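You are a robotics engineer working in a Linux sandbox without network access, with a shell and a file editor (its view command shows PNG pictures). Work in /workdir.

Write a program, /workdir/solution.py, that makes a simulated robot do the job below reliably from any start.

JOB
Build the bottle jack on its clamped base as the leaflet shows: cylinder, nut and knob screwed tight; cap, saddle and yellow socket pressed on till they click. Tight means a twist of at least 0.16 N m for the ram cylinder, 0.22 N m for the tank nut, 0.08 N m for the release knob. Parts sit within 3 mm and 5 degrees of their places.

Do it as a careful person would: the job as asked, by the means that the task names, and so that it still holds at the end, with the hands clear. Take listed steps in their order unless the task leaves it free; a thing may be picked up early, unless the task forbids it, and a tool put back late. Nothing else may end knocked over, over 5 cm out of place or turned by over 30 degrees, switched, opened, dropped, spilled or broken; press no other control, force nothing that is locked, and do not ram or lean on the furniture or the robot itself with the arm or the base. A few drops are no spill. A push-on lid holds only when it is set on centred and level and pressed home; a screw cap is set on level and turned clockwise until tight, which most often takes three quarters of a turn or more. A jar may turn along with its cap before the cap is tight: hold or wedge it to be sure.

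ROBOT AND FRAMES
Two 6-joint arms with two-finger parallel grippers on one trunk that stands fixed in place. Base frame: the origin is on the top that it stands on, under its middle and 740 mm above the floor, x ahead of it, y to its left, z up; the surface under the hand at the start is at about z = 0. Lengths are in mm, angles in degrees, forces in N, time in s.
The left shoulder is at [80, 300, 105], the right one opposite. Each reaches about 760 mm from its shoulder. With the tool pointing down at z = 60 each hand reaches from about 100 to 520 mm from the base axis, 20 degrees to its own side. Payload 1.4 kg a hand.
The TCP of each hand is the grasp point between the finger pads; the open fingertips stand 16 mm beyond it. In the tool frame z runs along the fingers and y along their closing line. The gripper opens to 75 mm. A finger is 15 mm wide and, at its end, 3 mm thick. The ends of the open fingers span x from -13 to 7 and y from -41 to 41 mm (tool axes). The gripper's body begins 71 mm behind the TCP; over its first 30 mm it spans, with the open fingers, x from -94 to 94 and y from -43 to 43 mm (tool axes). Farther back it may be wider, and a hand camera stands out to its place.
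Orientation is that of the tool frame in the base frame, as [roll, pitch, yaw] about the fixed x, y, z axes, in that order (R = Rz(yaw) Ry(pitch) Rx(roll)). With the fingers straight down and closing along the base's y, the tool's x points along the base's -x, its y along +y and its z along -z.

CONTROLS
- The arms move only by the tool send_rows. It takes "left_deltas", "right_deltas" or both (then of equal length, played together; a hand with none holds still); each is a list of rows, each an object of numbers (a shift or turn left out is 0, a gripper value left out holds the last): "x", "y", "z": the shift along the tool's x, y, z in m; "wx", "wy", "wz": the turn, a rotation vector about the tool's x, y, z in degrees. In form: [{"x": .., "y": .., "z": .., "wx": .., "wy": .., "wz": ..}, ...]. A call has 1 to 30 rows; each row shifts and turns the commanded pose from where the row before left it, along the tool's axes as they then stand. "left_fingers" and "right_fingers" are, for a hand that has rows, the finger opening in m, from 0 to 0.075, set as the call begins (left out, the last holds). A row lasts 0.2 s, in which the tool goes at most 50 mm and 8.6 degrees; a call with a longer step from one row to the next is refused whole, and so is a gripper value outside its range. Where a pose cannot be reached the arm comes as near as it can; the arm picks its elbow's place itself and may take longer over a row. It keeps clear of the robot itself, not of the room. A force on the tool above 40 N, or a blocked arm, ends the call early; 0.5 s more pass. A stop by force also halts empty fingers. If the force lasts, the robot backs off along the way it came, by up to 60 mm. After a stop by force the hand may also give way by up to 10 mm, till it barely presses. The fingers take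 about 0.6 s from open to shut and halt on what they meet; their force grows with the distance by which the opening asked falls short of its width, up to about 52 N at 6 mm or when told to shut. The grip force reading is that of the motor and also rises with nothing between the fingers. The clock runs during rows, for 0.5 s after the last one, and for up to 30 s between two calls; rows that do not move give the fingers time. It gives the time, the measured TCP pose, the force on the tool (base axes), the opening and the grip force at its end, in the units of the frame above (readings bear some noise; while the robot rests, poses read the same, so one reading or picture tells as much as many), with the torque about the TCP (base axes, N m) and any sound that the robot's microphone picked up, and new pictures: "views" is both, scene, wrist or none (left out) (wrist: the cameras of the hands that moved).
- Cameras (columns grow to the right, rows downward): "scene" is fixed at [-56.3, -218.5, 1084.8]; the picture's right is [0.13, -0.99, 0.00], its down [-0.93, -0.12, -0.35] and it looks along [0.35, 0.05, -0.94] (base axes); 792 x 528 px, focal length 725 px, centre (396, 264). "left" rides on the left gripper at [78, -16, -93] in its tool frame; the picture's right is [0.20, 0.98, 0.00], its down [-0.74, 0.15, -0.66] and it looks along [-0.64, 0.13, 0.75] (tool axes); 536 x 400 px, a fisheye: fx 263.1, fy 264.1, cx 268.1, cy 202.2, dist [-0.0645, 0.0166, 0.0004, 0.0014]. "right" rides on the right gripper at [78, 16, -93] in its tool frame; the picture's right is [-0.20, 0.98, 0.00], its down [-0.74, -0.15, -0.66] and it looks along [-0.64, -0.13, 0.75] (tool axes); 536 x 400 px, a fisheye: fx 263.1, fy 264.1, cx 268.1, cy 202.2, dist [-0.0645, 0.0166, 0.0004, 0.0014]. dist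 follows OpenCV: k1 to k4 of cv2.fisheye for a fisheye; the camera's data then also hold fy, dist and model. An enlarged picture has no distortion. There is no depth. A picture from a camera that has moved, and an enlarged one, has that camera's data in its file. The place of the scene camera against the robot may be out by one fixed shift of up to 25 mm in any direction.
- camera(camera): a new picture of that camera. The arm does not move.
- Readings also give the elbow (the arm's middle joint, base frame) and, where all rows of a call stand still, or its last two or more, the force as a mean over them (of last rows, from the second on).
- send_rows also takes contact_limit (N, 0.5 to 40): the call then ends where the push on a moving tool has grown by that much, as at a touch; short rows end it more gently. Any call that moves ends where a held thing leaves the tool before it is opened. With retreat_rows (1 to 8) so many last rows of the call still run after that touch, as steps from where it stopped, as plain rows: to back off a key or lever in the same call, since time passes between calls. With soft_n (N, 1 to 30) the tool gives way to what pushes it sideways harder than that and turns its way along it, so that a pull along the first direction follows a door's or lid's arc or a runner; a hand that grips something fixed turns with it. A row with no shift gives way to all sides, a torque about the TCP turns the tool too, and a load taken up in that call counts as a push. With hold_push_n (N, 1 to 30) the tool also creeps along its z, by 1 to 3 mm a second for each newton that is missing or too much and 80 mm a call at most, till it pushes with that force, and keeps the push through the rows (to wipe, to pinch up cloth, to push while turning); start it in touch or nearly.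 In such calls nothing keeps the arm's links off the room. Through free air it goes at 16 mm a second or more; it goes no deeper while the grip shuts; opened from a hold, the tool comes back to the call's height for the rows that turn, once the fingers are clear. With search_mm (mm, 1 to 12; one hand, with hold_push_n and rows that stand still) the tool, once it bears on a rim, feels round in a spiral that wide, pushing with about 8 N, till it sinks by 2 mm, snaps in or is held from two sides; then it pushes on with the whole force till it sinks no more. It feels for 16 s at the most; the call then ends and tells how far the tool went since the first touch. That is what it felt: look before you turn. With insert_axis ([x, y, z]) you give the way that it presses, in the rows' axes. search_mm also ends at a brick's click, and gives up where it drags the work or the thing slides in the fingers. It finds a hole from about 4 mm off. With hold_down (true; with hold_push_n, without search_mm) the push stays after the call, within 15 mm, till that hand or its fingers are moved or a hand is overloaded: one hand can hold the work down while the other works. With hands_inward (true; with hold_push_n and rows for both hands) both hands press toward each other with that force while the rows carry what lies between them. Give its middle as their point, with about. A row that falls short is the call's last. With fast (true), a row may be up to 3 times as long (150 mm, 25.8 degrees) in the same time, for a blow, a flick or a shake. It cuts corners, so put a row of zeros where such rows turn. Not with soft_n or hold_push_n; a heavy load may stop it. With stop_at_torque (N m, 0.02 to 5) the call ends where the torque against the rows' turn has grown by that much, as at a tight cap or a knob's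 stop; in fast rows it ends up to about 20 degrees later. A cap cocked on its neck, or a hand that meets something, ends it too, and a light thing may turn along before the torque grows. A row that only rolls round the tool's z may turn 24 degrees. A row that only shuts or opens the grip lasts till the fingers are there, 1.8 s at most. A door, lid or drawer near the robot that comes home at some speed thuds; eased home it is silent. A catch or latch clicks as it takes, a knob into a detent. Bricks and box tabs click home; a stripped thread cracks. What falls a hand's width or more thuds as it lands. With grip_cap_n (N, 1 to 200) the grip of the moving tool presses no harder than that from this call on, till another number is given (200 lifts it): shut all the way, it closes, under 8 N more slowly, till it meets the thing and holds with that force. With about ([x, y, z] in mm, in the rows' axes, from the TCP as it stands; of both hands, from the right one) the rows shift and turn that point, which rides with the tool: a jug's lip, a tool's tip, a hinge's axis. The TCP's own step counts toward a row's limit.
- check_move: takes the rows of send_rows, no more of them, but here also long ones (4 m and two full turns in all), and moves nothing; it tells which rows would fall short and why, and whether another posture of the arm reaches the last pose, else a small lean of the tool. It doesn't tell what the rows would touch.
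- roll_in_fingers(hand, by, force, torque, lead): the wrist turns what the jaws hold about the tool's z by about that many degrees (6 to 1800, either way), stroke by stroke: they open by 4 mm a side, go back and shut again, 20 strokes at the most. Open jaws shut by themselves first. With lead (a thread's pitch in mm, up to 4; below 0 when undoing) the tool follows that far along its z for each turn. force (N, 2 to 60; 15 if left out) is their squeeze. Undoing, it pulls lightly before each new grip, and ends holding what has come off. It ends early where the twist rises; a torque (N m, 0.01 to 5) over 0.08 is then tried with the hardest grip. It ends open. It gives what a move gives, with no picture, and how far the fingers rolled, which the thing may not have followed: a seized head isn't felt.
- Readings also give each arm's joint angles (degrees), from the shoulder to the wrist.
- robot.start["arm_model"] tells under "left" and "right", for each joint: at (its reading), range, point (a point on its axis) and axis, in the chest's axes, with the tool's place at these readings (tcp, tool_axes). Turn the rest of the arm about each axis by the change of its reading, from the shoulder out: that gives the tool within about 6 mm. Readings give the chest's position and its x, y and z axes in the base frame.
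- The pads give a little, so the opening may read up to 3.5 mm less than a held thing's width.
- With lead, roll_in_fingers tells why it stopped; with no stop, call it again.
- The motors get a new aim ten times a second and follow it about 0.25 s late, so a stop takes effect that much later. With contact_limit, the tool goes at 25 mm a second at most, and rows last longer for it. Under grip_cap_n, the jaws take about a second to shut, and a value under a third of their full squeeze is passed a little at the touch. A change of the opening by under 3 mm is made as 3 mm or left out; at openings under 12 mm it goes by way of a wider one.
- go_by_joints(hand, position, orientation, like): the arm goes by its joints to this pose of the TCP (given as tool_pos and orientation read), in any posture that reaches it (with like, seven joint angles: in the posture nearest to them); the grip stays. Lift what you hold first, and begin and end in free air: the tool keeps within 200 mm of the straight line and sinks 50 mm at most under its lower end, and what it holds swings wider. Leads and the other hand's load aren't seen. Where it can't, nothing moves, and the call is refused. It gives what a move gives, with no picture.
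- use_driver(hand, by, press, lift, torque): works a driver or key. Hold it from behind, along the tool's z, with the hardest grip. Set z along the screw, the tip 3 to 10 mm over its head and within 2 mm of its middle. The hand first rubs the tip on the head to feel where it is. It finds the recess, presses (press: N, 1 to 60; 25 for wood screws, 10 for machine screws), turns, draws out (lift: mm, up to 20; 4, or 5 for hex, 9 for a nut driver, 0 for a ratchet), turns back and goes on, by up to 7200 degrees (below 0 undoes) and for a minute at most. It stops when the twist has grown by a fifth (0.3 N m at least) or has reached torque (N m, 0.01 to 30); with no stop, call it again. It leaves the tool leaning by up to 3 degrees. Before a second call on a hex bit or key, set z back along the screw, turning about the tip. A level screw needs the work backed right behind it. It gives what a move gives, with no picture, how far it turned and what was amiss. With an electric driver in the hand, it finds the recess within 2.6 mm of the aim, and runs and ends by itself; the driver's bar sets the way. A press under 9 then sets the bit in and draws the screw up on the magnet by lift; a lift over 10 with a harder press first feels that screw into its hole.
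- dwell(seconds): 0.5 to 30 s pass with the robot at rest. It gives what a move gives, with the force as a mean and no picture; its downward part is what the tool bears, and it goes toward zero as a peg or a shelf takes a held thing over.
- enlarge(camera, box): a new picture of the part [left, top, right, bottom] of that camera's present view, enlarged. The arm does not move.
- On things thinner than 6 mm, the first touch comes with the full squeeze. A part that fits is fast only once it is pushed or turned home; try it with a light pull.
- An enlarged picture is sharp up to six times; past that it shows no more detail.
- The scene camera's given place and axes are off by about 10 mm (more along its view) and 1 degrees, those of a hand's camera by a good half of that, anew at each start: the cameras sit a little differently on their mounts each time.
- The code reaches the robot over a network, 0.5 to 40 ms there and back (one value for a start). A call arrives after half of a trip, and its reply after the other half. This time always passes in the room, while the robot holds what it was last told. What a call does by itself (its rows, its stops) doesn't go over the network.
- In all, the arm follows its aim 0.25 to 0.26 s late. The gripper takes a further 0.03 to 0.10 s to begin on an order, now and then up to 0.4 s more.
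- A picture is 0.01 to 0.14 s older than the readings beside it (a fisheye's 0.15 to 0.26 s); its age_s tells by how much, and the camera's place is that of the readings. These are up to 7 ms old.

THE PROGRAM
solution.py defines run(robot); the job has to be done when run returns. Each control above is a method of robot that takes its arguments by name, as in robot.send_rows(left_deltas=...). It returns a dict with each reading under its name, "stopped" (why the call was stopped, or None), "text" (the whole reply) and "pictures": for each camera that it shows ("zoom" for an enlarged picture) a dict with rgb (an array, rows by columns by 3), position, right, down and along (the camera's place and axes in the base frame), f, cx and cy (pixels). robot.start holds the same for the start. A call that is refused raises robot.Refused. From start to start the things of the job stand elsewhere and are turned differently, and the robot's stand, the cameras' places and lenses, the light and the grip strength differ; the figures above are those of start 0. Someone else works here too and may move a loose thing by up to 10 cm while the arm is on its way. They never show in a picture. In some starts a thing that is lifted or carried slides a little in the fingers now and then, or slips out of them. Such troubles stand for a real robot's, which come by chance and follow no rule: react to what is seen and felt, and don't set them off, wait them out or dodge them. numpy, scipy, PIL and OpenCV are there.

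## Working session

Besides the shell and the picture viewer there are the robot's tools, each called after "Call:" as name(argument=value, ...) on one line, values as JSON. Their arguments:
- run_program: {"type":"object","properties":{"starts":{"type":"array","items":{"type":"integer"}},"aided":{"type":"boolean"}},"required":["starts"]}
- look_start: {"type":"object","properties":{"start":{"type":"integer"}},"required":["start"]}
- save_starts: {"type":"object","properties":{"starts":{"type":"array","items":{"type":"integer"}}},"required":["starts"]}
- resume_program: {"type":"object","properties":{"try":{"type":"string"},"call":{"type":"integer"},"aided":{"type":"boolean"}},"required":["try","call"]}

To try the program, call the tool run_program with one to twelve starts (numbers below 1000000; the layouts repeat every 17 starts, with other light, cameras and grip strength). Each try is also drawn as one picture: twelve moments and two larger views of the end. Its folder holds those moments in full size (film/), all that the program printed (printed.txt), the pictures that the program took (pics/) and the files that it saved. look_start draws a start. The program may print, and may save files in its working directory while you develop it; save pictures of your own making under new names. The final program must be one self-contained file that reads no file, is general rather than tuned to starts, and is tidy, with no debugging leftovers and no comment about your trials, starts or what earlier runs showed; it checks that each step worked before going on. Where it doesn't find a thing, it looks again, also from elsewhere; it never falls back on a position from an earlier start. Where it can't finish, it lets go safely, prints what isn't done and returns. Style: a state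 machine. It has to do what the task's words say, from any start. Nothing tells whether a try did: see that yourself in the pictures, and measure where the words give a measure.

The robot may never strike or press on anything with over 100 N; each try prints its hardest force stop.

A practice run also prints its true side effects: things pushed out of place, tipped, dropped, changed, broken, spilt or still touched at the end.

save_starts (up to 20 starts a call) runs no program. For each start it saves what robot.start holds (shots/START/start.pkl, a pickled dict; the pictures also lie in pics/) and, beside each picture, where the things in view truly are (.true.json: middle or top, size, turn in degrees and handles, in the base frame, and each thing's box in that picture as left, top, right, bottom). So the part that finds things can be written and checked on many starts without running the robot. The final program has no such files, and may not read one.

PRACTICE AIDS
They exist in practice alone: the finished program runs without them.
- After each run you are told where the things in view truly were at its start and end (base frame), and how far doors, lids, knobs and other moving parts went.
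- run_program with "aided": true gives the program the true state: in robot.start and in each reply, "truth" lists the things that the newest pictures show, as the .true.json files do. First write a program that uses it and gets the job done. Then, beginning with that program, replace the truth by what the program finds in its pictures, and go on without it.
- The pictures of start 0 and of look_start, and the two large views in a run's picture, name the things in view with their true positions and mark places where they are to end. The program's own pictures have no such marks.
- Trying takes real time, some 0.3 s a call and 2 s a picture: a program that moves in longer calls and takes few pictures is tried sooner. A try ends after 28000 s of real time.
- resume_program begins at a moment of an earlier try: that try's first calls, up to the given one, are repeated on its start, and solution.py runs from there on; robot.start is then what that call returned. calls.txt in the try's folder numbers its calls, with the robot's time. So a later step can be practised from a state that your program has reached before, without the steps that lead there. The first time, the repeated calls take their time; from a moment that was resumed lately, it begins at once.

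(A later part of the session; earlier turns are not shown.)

```bash
cd /workdir && cat src/k_work.py src/l_job.py src/z_run.py w/dev.py w/exp7.py w/a15.py w/a4.py w/final.sh w/mk.sh
```

```text
# ---------------------------------------------------------------------------
# Handling: take a part, set it on its seat, fasten it, let go
# ---------------------------------------------------------------------------

def close_on(arm, name):
    """Shut the fingers on a part; if they meet its wider foot, try again a little higher."""
    part = PARTS[name]
    for _ in range(4):
        width = arm.jaws(0, part.squeeze)
        arm.forget_lag(1)
        if arm.grips(name):
            return
        arm.jaws(jaw_opening(name, arm.width))
        if width < arm.width:
            break
        arm.settle(raised(arm.tool(), 1.5), 0.6)
    raise Setback(f"the fingers did not close on the {name}")


def take(cell, name, hold):
    """Look at a part from close by and grip it."""
    arm, level = hold.arm, is_level(name, hold.part)
    arm.other().park()
    arm.width = hold.width
    arm.jaws(jaw_opening(name, hold.width, 8))
    arm.travel(backed_off(hold.tool(), hold.way))
    for share, doubt in ((0.4, 5.0), (0.0, 1.5)):
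        seen = cell.sight(arm.hand, name, hold.part, resting(doubt) + spreads(0, 0, 1.5, 2, 2, 0) * (not level))
        if seen is None:
            raise Setback(f"the {name} is not where it was")
        hold.part = cell.things[name] = seen
        if share:
            arm.settle(backed_off(hold.tool(), hold.way), tolerance=4, tries=2)
        arm.line(backed_off(hold.tool(), hold.way * share + unit(hold.way) * 2), step=8, lead=0.5)
    arm.settle(hold.tool())
    close_on(arm, name)
    seen = cell.sight(arm.hand, name, hold.part, spreads(1, 1, 0.3, 0.7, 0.7, 3))
    arm.held, arm.grip = name, inv(arm.tool()) @ (hold.part if seen is None else seen)
    del cell.things[name]


def lift(cell, arm, height):
    """Take over the held part's weight and draw it straight up."""
    start = arm.tool()
    arm.load = PARTS[arm.held].mass
    arm.press(start, 0)
    for level in [*np.linspace(0, height + 6, 6 if height > 20 else 2)[1:], height + 6, height + 6]:
        if (arm.tool() - start)[2, 3] < height:
            arm.nudge(raised(start, level), arm.grip[:3, 3])
    watch_grip(cell, arm, 1.5)


def watch_grip(cell, arm, doubt):
    """Make sure that the hand still has its part, and measure how far that has slid."""
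    if not arm.grips(arm.held):
        raise Setback(f"the {arm.held} has left the fingers")
    if not cell.sight_held(arm, doubt, doubt):
        cell.sight_held(arm, 5, 8)


def find_seat(cell, camera, name):
    """The part's seat as a camera sees it from where it is."""
    part = PARTS[name]
    jack = cell.sight_jack(camera)
    jack = cell.rig.jack() if jack is None else jack
    seat = jack @ pose(part.seat)
    if part.onto != "jack":
        under = jack @ pose(PARTS[part.onto].seat)
        seen = cell.sight(camera, part.onto, under, spreads(0.5, 0.5, 0.3, 0.2, 0.2, 0.1))
        if seen is not None:
            top = SHAPES[part.onto].high * EZ
            seat = shifted(seat, (apply(seen, top) - apply(under, top)) * (1, 1, 0))
    return seat


def find_on_seat(cell, name, camera=None):
    """Look for a part at its seat, from one side after another; gives how far it is off at each sighting."""
    part, eyes = PARTS[name], []
    cell.things.setdefault(name, cell.rig.jack() @ pose(part.seat))
    for _ in range(3):
        if eyes or camera is None:
            camera = cell.look_at(apply(cell.things[name], SHAPES[name].middle), (220, 280, 350), (45, 57, 68), name, eyes)
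        eyes.append(cell.eye(camera))
        seat = find_seat(cell, camera, name)
        seen = cell.sight(camera, name, raised(seat, part.stop / 2), spreads(0.7, 0.7, 4, 2, 2, 12))
        if seen is not None:
            cell.things[name] = cell.rig.jack() @ pose(part.seat) @ inv(seat) @ seen
            log("CHECK", name, twist_between(seat, seen))  # dev
            yield twist_between(seat, seen)


def sits_right(name, off):
    return norm(off[:3]) < 2.3 and norm(off[3:6 if name == "socket" else 5]) < 4


def tool_over(arm, seat, height):
    """The tool pose that puts the held part straight over its seat, at about the tool's present heading."""
    lying = inv(seat) @ arm.tool() @ arm.grip
    turn = 0.0 if arm.held == "socket" else heading(lying[:3, 0])
    return seat @ pose(height * EZ) @ spin(turn) @ inv(arm.grip)


def height_over(arm, seat):
    return (inv(seat) @ arm.tool() @ arm.grip)[2, 3]


def lower(arm, seat, height, step):
    """Bring the held part down its seat's axis, correcting its course at each step."""
    while True:
        now = height_over(arm, seat)
        arm.nudge(tool_over(arm, seat, max(height, now - step)), arm.grip[:3, 3])
        if now - step <= height:
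            return


def steer_in(cell, arm, seat, fine):
    """Guide the held part into the mouth of its fit, a millimetre at a time."""
    for _ in range(24):
        off = (inv(seat) @ arm.tool() @ arm.grip)[:3, 3]
        if off[2] < fine - 3 or arm.push() > 3.5:
            break
        astray = norm(off[:2]) > 0.6 and fine < off[2] < fine + 2.5
        arm.nudge(tool_over(arm, seat, off[2] - 1.3 * (not astray)), arm.grip[:3, 3])
    log("entered", off, (inv(cell.rig.jack()) @ seat)[:3, 3])  # dev


def sink(arm, seat):
    """Let the held part down along whatever guides it, till it rests."""
    for _ in range(40):
        height = height_over(arm, seat)
        if arm.push() > FRICTION or height < -8:
            return
        arm.line(raised(arm.tool(), -np.clip(height / 3, 2, 10)), 6, lead=np.array([0.8, 0.8, 1, 1, 1, 1]))


def wiggle(arm, seat, radius):
    """Rub the held part round on the rim that it rests on, so that it finds its fit."""
    middle = tool_over(arm, seat, height_over(arm, seat))
    angles = np.linspace(0, 4 * math.pi, 25)
    radii = radius * np.minimum(1.4 * np.sin(angles / 4), 1)
    aims = [arm.aim_for(shifted(middle, (r * math.cos(a), r * math.sin(a), 0)), 2.5) for a, r in zip(angles, radii)]
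    arm.send(glide(arm.aim, aims[0], 6) + aims[1:])
    arm.press(tool_over(arm, seat, height_over(arm, seat)), 0)


def set_on(cell, name, hold):
    """Carry the held part over its seat and let it down into it; gives the seat as seen."""
    arm, part = hold.arm, PARTS[name]
    arm.travel(raised(hold.tool(), hold.lift))
    watch_grip(cell, arm, 2.5)
    seat = find_seat(cell, arm.hand, name)
    ends = np.array([tool_over(arm, seat, height) for height in (8 * (name == "seal"), part.clear + 8)])
    if arm.margin(ends).min() < -1 or arm.clearance(ends, hand_spheres(arm.width)).min() < -1.5:
        raise Setback(f"the {name} has slid too far in the fingers")
    lower(arm, seat, part.clear + 8, 10)
    lower(arm, seat, (part.fine if part.onto == "jack" else part.clear) + 5, 20)
    watch_grip(cell, arm, 0.7)
    seat = find_seat(cell, arm.hand, name)
    if height_over(arm, seat) > part.fine + 9:
        lower(arm, seat, part.fine + 5, 7)
    steer_in(cell, arm, seat, part.fine)
    for radius in (2, 3, 4, 5.5, 7, 4, None) if name == "ram" else (2, 3, 4, 3, None):
        sink(arm, seat)
        cell.sight_held(arm, 1, 1)
        tips = -apply(inv(arm.grip), 16 * EZ)[2] * (name == "seal")
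        log("stalled", (inv(seat) @ arm.tool() @ arm.grip)[:3, 3], tips)  # dev
        if height_over(arm, seat) < max(part.stop, tips) + max(2, part.fine / 12):
            return seat
        if radius:
            wiggle(arm, seat, radius)
    raise Setback(f"the {name} does not go onto its seat")


def set_down(cell, hold):
    """Carry the held part to a free place on the table and leave it there."""
    arm = hold.arm
    arm.travel(raised(hold.tool(), hold.lift))
    watch_grip(cell, arm, 2.5)
    for height in (12, 7, 4, *np.arange(2.5, -12, -1.5)):
        arm.nudge(raised(tool_over(arm, hold.part, 0), height), arm.grip[:3, 3])
        if height < 5 and arm.push() > 4:
            break
    let_go(cell, arm)


def screw(arm, seat, sweep, free):
    """Turn the held part clockwise, stroke by stroke, till it has twice taken well over its torque.

    After the first `free` degrees it goes in short steps, and the torque is read after each.
    """
    name, part = arm.held, PARTS[arm.held]
    sweep -= sweep % (360 // part.yaws)
    arm.load, height = 0.0, height_over(arm, seat)
    height = max(height, part.stop if height > part.stop - 2 else 0)
    home, tight = tool_over(arm, seat, 0), 0

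    def turned(angles):
        return [seat @ spin(-a) @ inv(seat) @ raised(home, max(height - part.pitch * a / 360, 0)) for a in angles]

    for _ in range(int((part.stop / part.pitch + 3) * 360 / sweep)):
        angle = 0
        while angle < sweep and tight < 2:
            angles = steps(angle, min(max(free, angle + (7.5 if tight else 15)), sweep), 6)
            aims = [arm.aim_for(T, 2.5) for T in turned(angles)]
            arm.send(glide(arm.aim, aims[0], 6) * int(angle == 0) + aims[1:], rest=0)
            angle = angles[-1]
            tight += arm.twist() > part.torque + 0.05 and arm.twist(5) > part.torque + 0.11
        log("stroke", height, height_over(arm, seat), arm.twist(), angle, free)  # dev
        arm.relax()
        arm.jaws(jaw_opening(name, arm.width))
        height, free = height - part.pitch * angle / 360, free - angle
        aims = [arm.aim_for(raised(T, 0.5)) for T in turned(steps(angle, 0, 7.5))]
        arm.send(glide(arm.aim, aims[1], 6) + aims[2:], rest=1)
        if tight == 2:
            return
        arm.settle(turned([0])[0], 1.4, 3)
        close_on(arm, name)
    raise Setback(f"the {name} does not get tight")


def steps(start, end, step):
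    return np.linspace(start, end, math.ceil(abs(end - start) / step) + 1)


def click(cell, arm, seat):
    """Press the held part straight down, harder and harder, till it is heard to snap on."""
    for force in range(6, 33, 2):
        if cell.clicked:
            return
        arm.press(tool_over(arm, seat, height_over(arm, seat)), force)
    raise Setback(f"the {arm.held} does not click")


def let_go(cell, arm):
    """Leave the held part where it rests, and draw the hand back."""
    name = arm.held
    arm.load = 0.0
    arm.relax()
    cell.things[name] = arm.tool() @ arm.grip
    arm.jaws(jaw_opening(name, arm.width))
    arm.held = None
    arm.withdraw()


# ---------------------------------------------------------------------------
# The state machine. Each state does its step and names the next one; a step
# that does not work out raises a Setback, which leads to `recover`.
# ---------------------------------------------------------------------------

PATIENCE = 12      # setbacks or fresh starts for one part


@contextlib.contextmanager
def excused():
    """Report a setback and go on."""
    try:
        yield
    except Setback as why:
        print(why)


class Job:
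    def __init__(self, robot):
        self.cell = Cell(robot)
        self.finder = Finder(self.cell)
        self.name, self.legs, self.seat, self.tight, self.failed = None, [], None, False, None
        self.setbacks, self.starts = collections.Counter(), collections.Counter()

    def run(self, state):
        while state is not None:
            log("STATE", state.__name__, self.name)  # dev
            try:
                state = state()
            except (Setback, np.linalg.LinAlgError) as why:
                print(f"{state.__name__}: {why}")
                log("SETBACK", state.__name__, why)  # dev
                self.failed = self.failed if state == self.recover else state
                self.setbacks[self.name] += 1
                state = self.recover if self.setbacks[self.name] < PATIENCE else self.finish

    def park(self):
        for arm in self.cell.arms.values():
            arm.park()

    def wake(self):
        for arm in self.cell.arms.values():
            arm.rise(300)
        self.park()
        return self.find_jack

    def find_jack(self):
        if "jack" not in self.cell.things and not self.finder.search(380 * EX, 330, 10):
            raise Setback("the jack's base is not to be seen")
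        self.cell.sight_jack("scene")
        return self.calibrate

    def calibrate(self):
        for arm in self.cell.arms.values():
            if not self.cell.calibrate(arm):
                raise Setback(f"the {arm.hand} hand's camera does not see the jack's base")
        return self.survey

    def survey(self):
        self.park()
        self.finder.search(self.cell.rig.jack()[:3, 3], 380, 14)
        self.cell.absent = set(self.cell.missing())
        return self.next_part

    def next_part(self):
        self.name = next((name for name in PARTS if name not in self.cell.built), None)
        self.legs, self.tight, self.cell.clicked, self.cell.tried = [], False, False, []
        snapshot(self.cell, str(self.name))  # dev
        return self.locate if self.name else self.finish

    def from_seat(self, T):
        """How far a pose lies beside and above the seat of the part in hand."""
        x, y, z = apply(inv(self.cell.rig.jack()), T[:3, 3]) - PARTS[self.name].seat
        return math.hypot(x, y), z

    def locate(self):
        cell, name = self.cell, self.name
        self.starts[name] += 1
        if self.starts[name] > PATIENCE:
            return self.finish
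        cell.absent.discard(name)
        self.finder.recheck(cell.shoot("scene", np.vstack([around(T[:3, 3], 90) for T in cell.things.values()])))
        return self.plan if not cell.missing() and self.finder.locate(name) else self.seek

    def seek(self):
        """Look for what has been moved or dropped: first near its last place, then all over."""
        cell, finder = self.cell, self.finder
        for name in cell.missing():
            if name in cell.missing() and name in finder.last_seen:
                finder.search(finder.last_seen[name][:3, 3] * (1, 1, 0), 140, 5)
        if self.name in cell.missing():
            finder.search(cell.rig.jack()[:3, 3], 420, 10)
        for name in set(cell.missing()) - {self.name}:
            cell.things[name] = finder.last_seen[name]
        if self.name in cell.missing():
            self.setbacks[self.name] += 3
            raise Setback(f"the {self.name} is not to be seen")
        return self.locate

    def plan(self):
        self.legs = plan_legs(self.cell, self.name)
        if not self.legs:
            raise Setback(f"no hand can get at the {self.name}")
        self.cell.tried += [hold.tool() for hold in self.legs[0]]
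        return self.take

    def take(self):
        cell, hold = self.cell, self.legs[0][0]
        take(cell, self.name, hold)
        self.tight = False
        if hold.sweep:
            self.seat = find_seat(cell, hold.arm.hand, self.name)
            return self.fasten
        lift(cell, hold.arm, hold.lift)
        return self.carry

    def carry(self):
        hold = self.legs[0][1]
        if self.legs[1:]:
            set_down(self.cell, hold)
            return self.locate
        self.cell.clicked = False
        self.seat = set_on(self.cell, self.name, hold)
        return self.fasten

    def fasten(self):
        part, (taken, hold) = PARTS[self.name], self.legs[0]
        if part.pitch:
            screw(hold.arm, self.seat, hold.sweep, 0 if taken.sweep else 360 * part.stop / part.pitch - 180)
            self.tight = True
        elif part.clicks:
            click(self.cell, hold.arm, self.seat)
        let_go(self.cell, hold.arm)
        return self.check

    def check(self):
        """See that the part sits right. If it does not, or is not fastened yet, it is taken again."""
        cell, name, seen = self.cell, self.name, False
        fastened = self.tight if PARTS[name].pitch else cell.clicked or not PARTS[name].clicks
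        for off in find_on_seat(cell, name, self.legs[0][1].arm.hand if self.legs else None):
            seen = True
            if not fastened:
                break
            if sits_right(name, off):
                cell.built.append(name)
                return self.next_part
        self.starts[name] += 1
        if seen:
            return self.plan if self.starts[name] <= PATIENCE else self.finish
        self.finder.strike(name)
        return self.locate

    def recover(self):
        """Free the hands, whatever has happened, and take the step up again."""
        cell, name = self.cell, self.name
        cell.call("dwell", seconds=1)
        if name is None:
            return self.failed
        for arm in cell.arms.values():
            if arm.held and not arm.grips(name):
                self.finder.last_seen[name], self.finder.empty_holders[name] = arm.tool() @ arm.grip, 2
                arm.held, arm.load = None, 0.0
            elif arm.held and self.failed == self.fasten and PARTS[name].pitch:
                let_go(cell, arm)
            elif arm.held:
                beside, above = self.from_seat(arm.tool() @ arm.grip)
                if beside < 20 and above < PARTS[name].clear + 6:
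                    lift(cell, arm, PARTS[name].clear + 6 - above)
                return self.carry if self.setbacks[name] % 2 else self.put_aside
            if arm.room() < 12:
                arm.jaws(max(arm.value("gripper_width"), jaw_opening(name, arm.width)))
                arm.withdraw()
        last = cell.things.get(name, self.finder.last_seen.get(name))
        if last is not None and self.from_seat(last)[0] < 40:
            return self.check
        if self.failed == self.take and self.setbacks[name] % 2 == 0:
            self.finder.strike(name)
        return self.locate

    def put_aside(self):
        set_down(self.cell, plan_aside(self.cell, self.legs[0][1].arm))
        return self.review

    def review(self):
        """A part that will not go on may be held up by a loose one that has left its seat."""
        under = PARTS[self.name].over
        if not under or any(sits_right(under, off) for off in find_on_seat(self.cell, under)):
            return self.locate
        self.cell.built.remove(under)
        return self.next_part

    def finish(self):
        """Leave nothing in the hands, get them clear, and say what is left to do."""
        cell = self.cell
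        for arm in cell.arms.values():
            with excused():
                if arm.held and self.from_seat(arm.tool() @ arm.grip)[0] > 20:
                    self.put_aside()
            with excused():
                if arm.held:
                    sink(arm, np.eye(4))
            with excused():
                if arm.held:
                    let_go(cell, arm)
            with excused():
                arm.park()
        left = [name for name in PARTS if name not in cell.built]
        print("Not done: " + ", ".join(left) if left else "The jack is built.")


def run(robot):
    job = Job(robot)
    job.run(job.wake)
import pickle,time,os
LOG=open('log.txt','w');T0=time.time()
np.set_printoptions(precision=2,suppress=True,linewidth=200)
cv2.setNumThreads(1)
NCALL=[0];REC=open('rec.pkl','wb')
def log(*a): print(f'[{NCALL[0]}|{time.time()-T0:.0f}|{time.process_time():.0f}]',*[round(float(x),2) if isinstance(x,(float,np.floating)) else x for x in a],file=LOG,flush=True)
NAMES={'tank seal':'seal','jack ram':'ram','oil tank':'tank','pump plunger':'plunger','overload valve cap':'cap','release knob':'knob','ram cylinder':'cylinder','tank nut':'nut','jack saddle':'saddle','handle socket':'socket','valve stand':'stand','tube rack':'rack','seal rest':'rest','leaflet':'leaflet'}
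TRUTH={}
def true_pose(t): return pose((*t['centre'][:2],t['foot_top_z'][0] if not t['tilt'] else 0),rot(EZ*(t['yaw']+30*(t['name']=='tank nut'))))
class Spy:
    def __init__(s,r):
        s.r=r;s.start=r.start;s.Refused=r.Refused;s.note(r.start)
    def note(s,r):
        for t in r.get('truth') or []: TRUTH[NAMES.get(t['name'],t['name'])]=dict(t,call=NCALL[0])
    def __getattr__(s,n):
        def f(**k):
            NCALL[0]+=1
            r=getattr(s.r,n)(**k);s.note(r);return r
        return f
def pack(p,cell):
    return dict(jpg=cv2.imencode('.png',p.rgb)[1],f=p.f,cx=p.centre[0]+.5,cy=p.centre[1]+.5,position=p.told[:3,3],right=p.told[:3,0],down=p.told[:3,1],along=p.told[:3,2],camera=p.camera,
      stance=None if p.stance is None else (p.stance.hand,p.stance.q,p.stance.play),opening=cell.arms[p.camera].value('gripper_width') if p.stance else 0)

def keep(pic,name,fit):
    os.makedirs('ov',exist_ok=True)
    im=(255*(pic.rgb[:,:,::-1]/255.)**(1/1.4)).astype(np.uint8)
    X,_=fit.samples(fit.T)
    for u in pic.project(X): cv2.circle(im,(int(round(u[0]*16)),int(round(u[1]*16))),14,(255,255,0),-1,cv2.LINE_AA,4)
    cv2.putText(im,f'{NCALL[0]} {name} {fit.score:.2f}',(5,25),0,.9,(255,0,255),2)
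    cv2.imwrite(f'ov/{NCALL[0]:04d}_{name}.jpg',im)
def trace(c,control,k):
    h='left' if 'left_deltas' in k or k.get('hand')=='left' else 'right';a=c.arms[h];r=c.reply
    pickle.dump((NCALL[0],h,a.aim,a.reading(),r.get(h+'_mean force') or r[h+'_ft_force'],r[h+'_wrist_torque'],a.load,a.held,r['stopped']),REC);REC.flush()
    T=a.tool() if a.held is None else a.tool()@a.grip
    if 'jack' in c.things: T=inv(c.things['jack'])@T
    o={q:(round(v,3) if isinstance(v,float) else v) for q,v in k.items() if q not in('left_deltas','right_deltas','insert_axis','about')}
    extra=[l for l in r['text'].split('\n') if not l.startswith(('left_','right_','chest','t:','truth','left joints','right joints'))]
    log('   >',h[0],len(k.get(h+'_deltas',[])),' '.join(f'{q.split("_")[-2 if q.endswith(("_n","_mm")) else -1]}={v}' for q,v in o.items()),r['t'],T[:3,3].round(1),'tilt',np.degrees(T[:2,2]).round(1),'F',np.array(r.get(h+'_mean force') or r[h+'_ft_force']).round(1),'L',a.lead()[:3].round(1),'Tz',r[h+'_wrist_torque'][2],'w',a.value('gripper_width'),a.value('grip_force'),*[e[:130] for e in extra])
def snapshot(c,tag):
    r=c.rig
    pickle.dump(dict(call=NCALL[0],lenses=c.lenses,mounts=r.mounts,x=r.x,mean=r.mean,cov=r.cov,s=[(s['expect'].__name__,None if s['stance'] is None else s['stance'].__dict__,s['fit']) for s in r.sightings],things=c.things,built=c.built,truth=TRUTH,arms={h:(a.play,a.load,a.held,a.grip,a.aim) for h,a in c.arms.items()}),open(f'state_{tag}.pkl','wb'))
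    log('SNAPSHOT',tag,NCALL[0])
def restore(robot,path):
    d=pickle.load(open(path,'rb'));robot.start=dict(robot.start,pictures=d['lenses']);c=Cell(robot);r=c.rig
    r.mounts,r.x,r.mean,r.cov=d['mounts'],d['x'],d['mean'],d['cov'];c.things,c.built=d['things'],d['built'];NCALL[0]=d['call'];TRUTH.update(d['truth'])
    for e,st,f in d['s']:
        s=None
        if st: s=Stance(st['hand'],st['q']);s.__dict__.update(st)
        r.sightings.append(dict(expect=getattr(r,e),stance=s,fit=f,x=None))
    for h,v in d['arms'].items(): a=c.arms[h];a.play,a.load,a.held,a.grip,a.aim=v
    return c
def keep_wide(c,p):
    os.makedirs('ov',exist_ok=True);im=p.rgb[:,:,::-1].copy();cv2.putText(im,f'{NCALL[0]}',(5,25),0,.9,(255,0,255),2);cv2.imwrite(f'ov/{NCALL[0]:04d}_wide.jpg',im);log('wide',p.camera)
def run(robot):
    robot=Spy(robot)
    try:
        if RESUME:
            c=restore(robot,RESUME);job=Job(robot);job.cell=job.finder.cell=c;job.run(job.next_part)
        else:
            job=Job(robot);job.run(job.wake)
        log('END',job.cell.built)
    except Exception:
        import traceback;log(traceback.format_exc());print('CRASH')
from lay import *
import lib
def setup(s,n):
    c=cell_for(s);c.absent=set(COLOURS)
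    J=c.things['jack']=c.things['stand']@pose((-236,-56,0));c.rig.x[:3]=J[0,3],J[1,3],heading(J[:3,0])
    for m,p in PARTS.items():
        if m==n: break
        c.things[m]=J@pose(p.seat)
    return c,J
def drop(c,J,n,tilt,rng):
    a=c.things.pop(n)[:3,3]
    while 1:
        T=shifted(laid(n,tilt,rng.uniform(0,360)),(a+(J[:3,3]-a)*rng.uniform(0,.9)+rng.normal(0,50,3))*(1,1,0));P=apply(T,SHAPES[n].rows[:,:3])
        if all((sh.distance(apply(inv(U),P),50)-SHAPES[n].rows[:,6]).min()>GAP for sh,U,_ in c.obstacles().values()) and FOOT_PLATES.distance(P,50).min()>30: c.things[n]=T;return
GAP=12
if __name__=='__main__':
  N=int(sys.argv[1])
  for n in sys.argv[2:]:
    n,_,tl=n.partition(':')
    for tilt in ([int(tl)] if tl else TILTS.get(n,(0,))):
        res=[];t=time.time()
        for k in range(N):
            rng=np.random.default_rng(k);c,J=setup([0,2,3,4,5,6,8,9,10,11][k%10],n);drop(c,J,n,tilt,rng);L=[];lib.log=lambda *a:L.append(a)
            legs=plan_legs(c,n);res.append(f'{L[-1][2]:.1f}'+''.join(f'/{l[1]}' for l in L[-1][3]))
        print(n,tilt,*res,f'{(time.time()-t)/N:.1f}s',flush=True)
from lay import *
for s in map(int,sys.argv[1:]):
    c=cell_for(s);c.absent=set(COLOURS)
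    if 'stand' not in c.things: print(s,'no stand');continue
    J=c.things['jack']=c.things['stand']@pose((-236,-56,0));c.rig.x[:3]=J[0,3],J[1,3],heading(J[:3,0])
    for n,p in PARTS.items():
        if n in c.things:
            t=time.time();plan_legs(c,n);print('   ',s,round(time.time()-t,1))
        c.things[n]=J@pose(p.seat)
#!/bin/bash
cd /workdir; cat src/0_doc.py src/[a-z]_*.py | grep -v '# dev$' > solution.py; python3 -m py_compile solution.py; python3 -m pyflakes solution.py 2>/dev/null; wc -l solution.py
#!/bin/bash
cd /workdir; (echo 'import os; os.environ["OPENBLAS_NUM_THREADS"]="1"'; cat src/[a-y]_*.py w/dev.py "$@") > solution.py; python3 -m py_compile solution.py
```

```bash
cd /workdir && cat src/h_cell.py
```

```text
# ---------------------------------------------------------------------------
# The work cell: robot, cameras and what is known of the things
# ---------------------------------------------------------------------------

WALL = Shape(Hull(box(-1500, 1500, 385, 600, 0, 1500).corners, [(0, 1), (2, 6)]))
LEAFLET_ROOM = Shape(prism([(90, 0), (600, 0), (600, 270), (235, 270)], -1500, 1500, frame=pose(R=Z_TO_X)))
PIXELS_PER_MM = 6.0
FREE_VIEW = unit((0, -0.36, 1))
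FOOT_PLATES = Shape(*(box(x - 38, x + 38, y - 102, y + 102, 0, 3) for x, y, _ in ARM_FOOT.values()))
JACK_FRAME = np.array([(-75, -45, 0), (-75, -25, 25), (-45, 55, 0), (118, 55, 0), (148, -25, 25), (148, -45, 0),
                       (118, -65, 0), (-45, -65, 0), (92, 28, 90)])
KINDRED = ({"black", "steel", "white", "pale"}, {"tan", "pale"})


def resting(across, yaw=3.0):
    """How far a thing that rests on the table may be off."""
    return spreads(across, across, 0.3, 0.2, 0.2, yaw)


class Cell:
    def __init__(self, robot):
        self.robot, self.reply = robot, robot.start
        self.lenses = robot.start["pictures"]
        mounts = {hand: inv(reading_pose(self.reply, hand)) @ camera_pose(self.lenses[hand]) for hand in HANDS}
        self.rig = Rig(dict(mounts, scene=camera_pose(self.lenses["scene"])))
        self.arms = {hand: Arm(self, hand) for hand in HANDS}
        self.things, self.built, self.clicked = {}, [], False
        self.absent, self.tried, self.scene_share = set(), [], 0.0
        self.chance = np.random.default_rng(0)

    def call(self, control, **arguments):
        try:
            self.reply = getattr(self.robot, control)(**arguments)
        except self.robot.Refused as why:
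            raise Setback(f"the robot refused a move ({why})") from None
        for arm in self.arms.values():
            arm.note_reply()
        for sound in re.findall(r"snap|click|pop", " ".join(re.findall(r"heard:.*", self.reply["text"]))):
            self.clicked = sound != "pop"
        trace(self, control, arguments)  # dev
        return self.reply

    def missing(self):
        """The things that are still to be looked for."""
        accounted = {*self.things, *self.absent, *(arm.held for arm in self.arms.values())}
        return [name for name in COLOURS if name not in accounted]

    def unknown_height(self):
        """The height up to which things may stand that have not been found."""
        return max([0] + [SHAPES[name].high[2] for name in self.missing() if name not in self.obstacles()])

    def obstacles(self):
        """Shape, pose and extra berth of all that the arms must keep off."""
        known = {name: (SHAPES[name], T, 8 if name == "leaflet" else 0) for name, T in self.things.items()}
        if "jack" in self.things:
            known["wall"] = WALL, self.things["jack"], 0
            known.setdefault("leaflet", (LEAFLET_ROOM, self.things["jack"], 0))
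        return known

    # -- pictures ------------------------------------------------------------

    def stance(self, camera):
        return self.arms[camera].stance() if camera in HANDS else None

    def pixels(self, camera, X):
        """Where points of the camera's frame lie in its plain picture."""
        lens = self.lenses[camera]
        xy = X[:, :2] / np.maximum(X[:, 2:], 1.0)
        if lens.get("model") == "fisheye":
            r = np.linalg.norm(xy, axis=1, keepdims=True) + 1e-9
            angle = np.arctan(r)
            xy = xy / r * angle * np.polyval(np.r_[lens["dist"][::-1], 1], angle ** 2)
        return xy * (lens["f"], lens.get("fy", lens["f"])) + (lens["cx"], lens["cy"])

    def shoot(self, camera, points=None):
        """An enlarged picture that takes in these points of the base frame, or the camera's free view."""
        size = np.array(self.lenses[camera]["rgb"].shape[1::-1])
        sharpest = math.inf
        if points is not None:
            X = apply(inv(self.rig.camera(self.stance(camera))), points)
            uv, sharpest = np.clip(self.pixels(camera, X), 0, size), PIXELS_PER_MM * max(X[:, 2].mean(), 50)
            middle, half = (uv.min(0) + uv.max(0)) / 2, np.maximum(np.ptp(uv, axis=0) / 2, size[1] / 13)
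            frame = np.r_[np.maximum(middle - half, 0), np.minimum(middle + half, size)]
        else:
            frame = np.tile(size, 2) * ((0.2, 0.08, 0.8, 0.62) if camera in HANDS else (0, 0, 1, 1))
        picture = Picture(self.robot.enlarge(camera=camera, box=[int(v) for v in frame])["pictures"]["zoom"], sharpest)
        picture.camera, picture.stance = camera, None
        picture.robot = np.vstack([MAST] + [link_spheres(hand, arm.q)[0, :12] if hand == camera else arm.body()
                                            for hand, arm in self.arms.items()])
        if camera in HANDS:
            arm = self.arms[camera]
            q = joints_for(camera, picture.told @ inv(self.rig.mounts[camera]))
            picture.stance = Stance(camera, q, arm.play, arm.load)
        return picture

    def cover(self, picture, ignore=()):
        """A test for which points of a picture's frame lie behind the robot or known things."""
        to_camera = inv(self.rig.camera(picture.stance))
        covers = [(SHAPES[name], inv(to_camera @ T), -0.3) for name, T in self.things.items() if name not in ignore]
        spheres = picture.robot[:0] if "robot" in ignore else picture.robot
        if "robot" not in ignore:
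            covers.append((FOOT_PLATES, inv(to_camera), 0))
        if picture.camera in HANDS and "robot" not in ignore:
            arm, mount = self.arms[picture.camera], self.rig.mount(picture.camera)
            covers.append((hand_shape(round(arm.value("gripper_width"))), mount, 0.5))
            if arm.held is not None and arm.held not in ignore:
                covers.append((SHAPES[arm.held], inv(arm.grip) @ mount, 0.6))
        centres, radii = apply(to_camera, spheres[:, :3]), spheres[:, 3]
        in_view = picture.contains(picture.project(centres), -2 * picture.f * (radii / np.maximum(centres[:, 2], 1))[:, None])
        centres, radii = centres[in_view], radii[in_view]

        def hidden(X):
            along = np.clip(unit(X) @ centres.T, 0, None)
            hit = (((centres ** 2).sum(1) - along ** 2 < radii ** 2) & (along < np.linalg.norm(X, axis=1)[:, None])).any(1)
            for shape, back, margin in covers:
                Y, eye = apply(back, X), back[:3, 3]
                near = np.linalg.norm(np.cross(unit(Y - eye), shape.middle - eye), axis=1) < shape.radius + 2
                if near.any():
                    hit[near] |= shape.hides(Y[near], eye, margin)
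            return hit

        return hidden

    def viewpoints(self, arm, target, distances, slants):
        """Tool poses, clear of everything, from which the hand's camera sees a point beside its fingers."""
        looks = np.array([rot(EZ * turn) @ rot(EY * (180 - slant)) @ rot(EZ * roll) @ swing(FREE_VIEW, EZ)
                          for slant in slants for turn in range(0, 360, 30) for roll in range(0, 360, 30)])
        T = np.tile(np.eye(4), (len(distances), len(looks), 1, 1))
        T[..., :3, :3] = looks
        T[..., :3, 3] = target - np.array(distances)[:, None, None] * (looks @ FREE_VIEW)
        T = T.reshape(-1, 4, 4) @ inv(self.rig.mount(arm.hand))
        T = T[arm.margin(T) > 4]
        return T[arm.clearance(T, arm.spheres()) > 30] if len(T) else T

    def go_to_first(self, arm, poses):
        """Take a hand to the first of these poses that it has a clear way to."""
        if len(poses):
            arm.other().park()
        for T in poses[:5]:
            path = arm.route(T)
            if path is not None:
                arm.follow(path)
                return True
        return False

    def look_at(self, target, distances, slants, name=None, shun=()):
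        """Bring a hand's camera to where it has a point in plain view, away from shunned places; gives the hand."""
        options = []
        for arm in self.arms.values():
            poses = self.viewpoints(arm, target, distances, slants)
            if not len(poses):
                continue
            eyes = (poses @ self.rig.mount(arm.hand))[:, :3, 3]
            costs = (np.abs(arm.joints(poses) - arm.q).max(1) / 200 + np.linalg.norm(eyes - target, axis=1) / 150
                     + abs(norm(target - ARM_FOOT[arm.hand]) - 350) / 150 - unit(eyes - target)[:, 2])
            spots = target + np.vstack([np.eye(3), -np.eye(3)[:2]]) * (0.6 * SHAPES[name].radius if name else 5)
            X, E = np.repeat(spots, len(eyes), 0), np.tile(eyes, (len(spots), 1))
            for other, T in self.things.items():
                if other != name:
                    costs += SHAPES[other].hides(apply(inv(T), X), apply(inv(T), E), 0).reshape(len(spots), -1).sum(0)
            for place in shun:
                costs += 3 * ramp(unit(eyes - target) @ unit(place - target), 0.6, 1)
            options.append((costs.min(), arm, poses[np.argsort(costs)]))
        for _, arm, poses in sorted(options, key=lambda option: option[0]):
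            if self.go_to_first(arm, poses):
                return arm.hand
        return "scene"

    def eye(self, camera):
        return self.rig.camera(self.stance(camera))[:3, 3]

    def fit(self, picture, name, T, cov):
        """An unrefined fit of a thing that should be at T."""
        eye = self.rig.camera(picture.stance)
        guess, doubt = self.rig.expect_thing(picture.stance, T)
        return self.fit_in_view(picture, name, guess, 2 * doubt + both(eye).T @ cov @ both(eye))

    def fit_in_view(self, picture, name, guess, cov):
        colour = COLOURS[name]
        unlike = [other for other, its in dict(COLOURS, robot="black").items()
                  if its != colour and "any" not in (its, colour) and not any({its, colour} <= kin for kin in KINDRED)]
        return Fit(picture, SHAPES[name], guess, cov, self.cover(picture, [name]), colour, self.cover(picture, [name] + unlike))

    def place(self, fit):
        """A fitted pose in the base frame."""
        return self.rig.camera(fit.picture.stance) @ fit.T

    def sight(self, camera, name, T, cov):
        """A thing's pose as one camera sees it, given where it should be; None if it is not there."""
        shape = SHAPES[name]
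        spare = 3 + 2.5 * np.sqrt(cov.diagonal()[:3])
        picture = self.shoot(camera, apply(T, shape.corners) + unit((shape.corners - shape.middle) @ T[:3, :3].T) * spare)
        fit = self.fit(picture, name, T, cov)
        turns = (0, -12, 12, -24, 24) if name == "nut" and cov[5, 5] > 100 else (0,)
        fit.search([fit.guess @ spin(turn) for turn in turns], 2 + len(turns))
        log("sight", camera, name, fit.score, fit.fill, fit.share, twist_between(T, self.place(fit)))  # dev
        keep(picture, name, fit)  # dev
        return self.place(fit) if fit.good() else None

    def sight_held(self, arm, slide, pivot):
        """Measure how a hand holds its part, which may have slid (mm) and pivoted (degrees) between the pads."""
        shape, mount = SHAPES[arm.held], self.rig.mount(arm.hand)
        corners = shape.corners + unit(shape.corners - shape.middle) * (2 + 1.5 * slide)
        picture = self.shoot(arm.hand, apply(arm.tool() @ arm.grip, corners))
        lever = both(mount).T @ twist_columns(np.eye(3), 4 * EZ, arm.grip[:3, 3])
        creep, down = 0.1 + slide * (0.1 if shape.glossy else 0.5), np.r_[arm.tool()[2, :3] * (1, 0, 1), 0, 0, 0]
        cov = lever @ (spreads(creep, 0.4, creep, 0.5, pivot, 0.5) + slide ** 2 * np.outer(down, down)) @ lever.T
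        variants = [inv(mount) @ pose(4 * EZ, rot(EY * a)) @ pose(-4 * EZ) @ arm.grip
                    for a in sorted(range(-3 * int(pivot / 1.2), 3 * int(pivot / 1.2) + 1, 3), key=abs)]
        fit = self.fit_in_view(picture, arm.held, variants[0], cov).search(variants)
        log("held", arm.held, fit.score, fit.fill, fit.share, twist_between(arm.tool() @ arm.grip, arm.tool() @ mount @ fit.T))  # dev
        keep(picture, arm.held + "_held", fit)  # dev
        if fit.good():
            arm.grip = mount @ fit.T
        return fit.good()

    # -- calibration ---------------------------------------------------------

    def sight_fingers(self, arm):
        """Measure where the hand's camera sits against its fingers."""
        opening = arm.value("gripper_width")
        picture = self.shoot(arm.hand, apply(arm.tool(), [(0, side * (opening / 2 + 22), z)
                                                           for side in (1, -1) for z in (28, -25)]))
        guess, cov = self.rig.prior(self.rig.expect_fingers, picture.stance)
        nearer = unit(guess[:3, 3]) * min(6.0, math.sqrt(cov[2, 2]))
        fit = Fit(picture, hand_shape(opening), guess, cov).search([shifted(guess, nearer * k) for k in (0, -1, 1)], 5)
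        log("fingers", arm.hand, opening, fit.score, twist_between(guess, fit.T))  # dev
        if fit.score > 0.55:
            self.rig.learn(self.rig.expect_fingers, picture.stance, fit)
        return fit.score > 0.55

    def sight_jack(self, camera):
        """Measure a camera's pose against the jack's base, and learn from it."""
        picture = self.shoot(camera, apply(self.rig.jack(), JACK_FRAME))
        guess, cov = self.rig.prior(self.rig.expect_jack, picture.stance)
        cov = cov + spreads(1, 1, 1, 0.2, 0.2, 0.2)
        sight = unit(guess[:3, 3])
        depth, roll = math.sqrt(sight @ cov[:3, :3] @ sight), math.sqrt(sight @ cov[3:, 3:] @ sight)
        variants = [twisted(guess, np.r_[sight * a, sight * b]) for a in ((0, -12, 12) if depth > 6 else (0,))
                    for b in ((0, -3.5, 3.5, -7, 7) if roll > 2 else (0,))]
        fit = Fit(picture, SHAPES["jack"], guess, cov, self.cover(picture, ["jack"])).search(variants)
        good = fit.score > 0.5 and fit.share > 0.25
        log("jack", camera, fit.score, fit.share, twist_between(guess, fit.T))  # dev
        keep(picture, "jack", fit)  # dev
        self.scene_share += good * fit.share * (camera == "scene")
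        return self.learn_from(fit) if good else None

    def learn_from(self, fit):
        """Add a fit of the jack to the calibration; what is known of the things moves along with the jack."""
        before = self.rig.jack()
        self.rig.learn(self.rig.expect_jack, fit.picture.stance, fit)
        self.things = {name: self.rig.jack() @ inv(before) @ T for name, T in dict(self.things, jack=before).items()}
        return self.place(fit)

    def calibrate(self, arm):
        """Look at the fingers, then at the jack from the postures that tell most about the arm's errors."""
        def news(T):
            _, J, scatter = self.rig.expect_jack(Stance(arm.hand, arm.joints(T)))
            return np.linalg.slogdet(J @ self.rig.cov @ J.T + 3 * scatter)[1] - np.linalg.slogdet(scatter)[1]

        openings, sightings = [25, 75], 0
        for _ in range(12):
            poses = self.viewpoints(arm, apply(self.rig.jack(), (36, 0, 20)), (280, 350, 430, 520), (15, 32, 48, 60))
            poses = sorted(self.chance.permutation(poses)[:12], key=news, reverse=True)
            if not self.go_to_first(arm, poses):
                continue
            if openings and arm.jaws(openings[0]) and self.sight_fingers(arm):
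                openings.pop(0)
            sightings += self.sight_jack(arm.hand) is not None
            if self.scene_share < 0.8:
                self.sight_jack("scene")
            if sightings >= 5 and not openings:
                break
        return sightings >= 2
```

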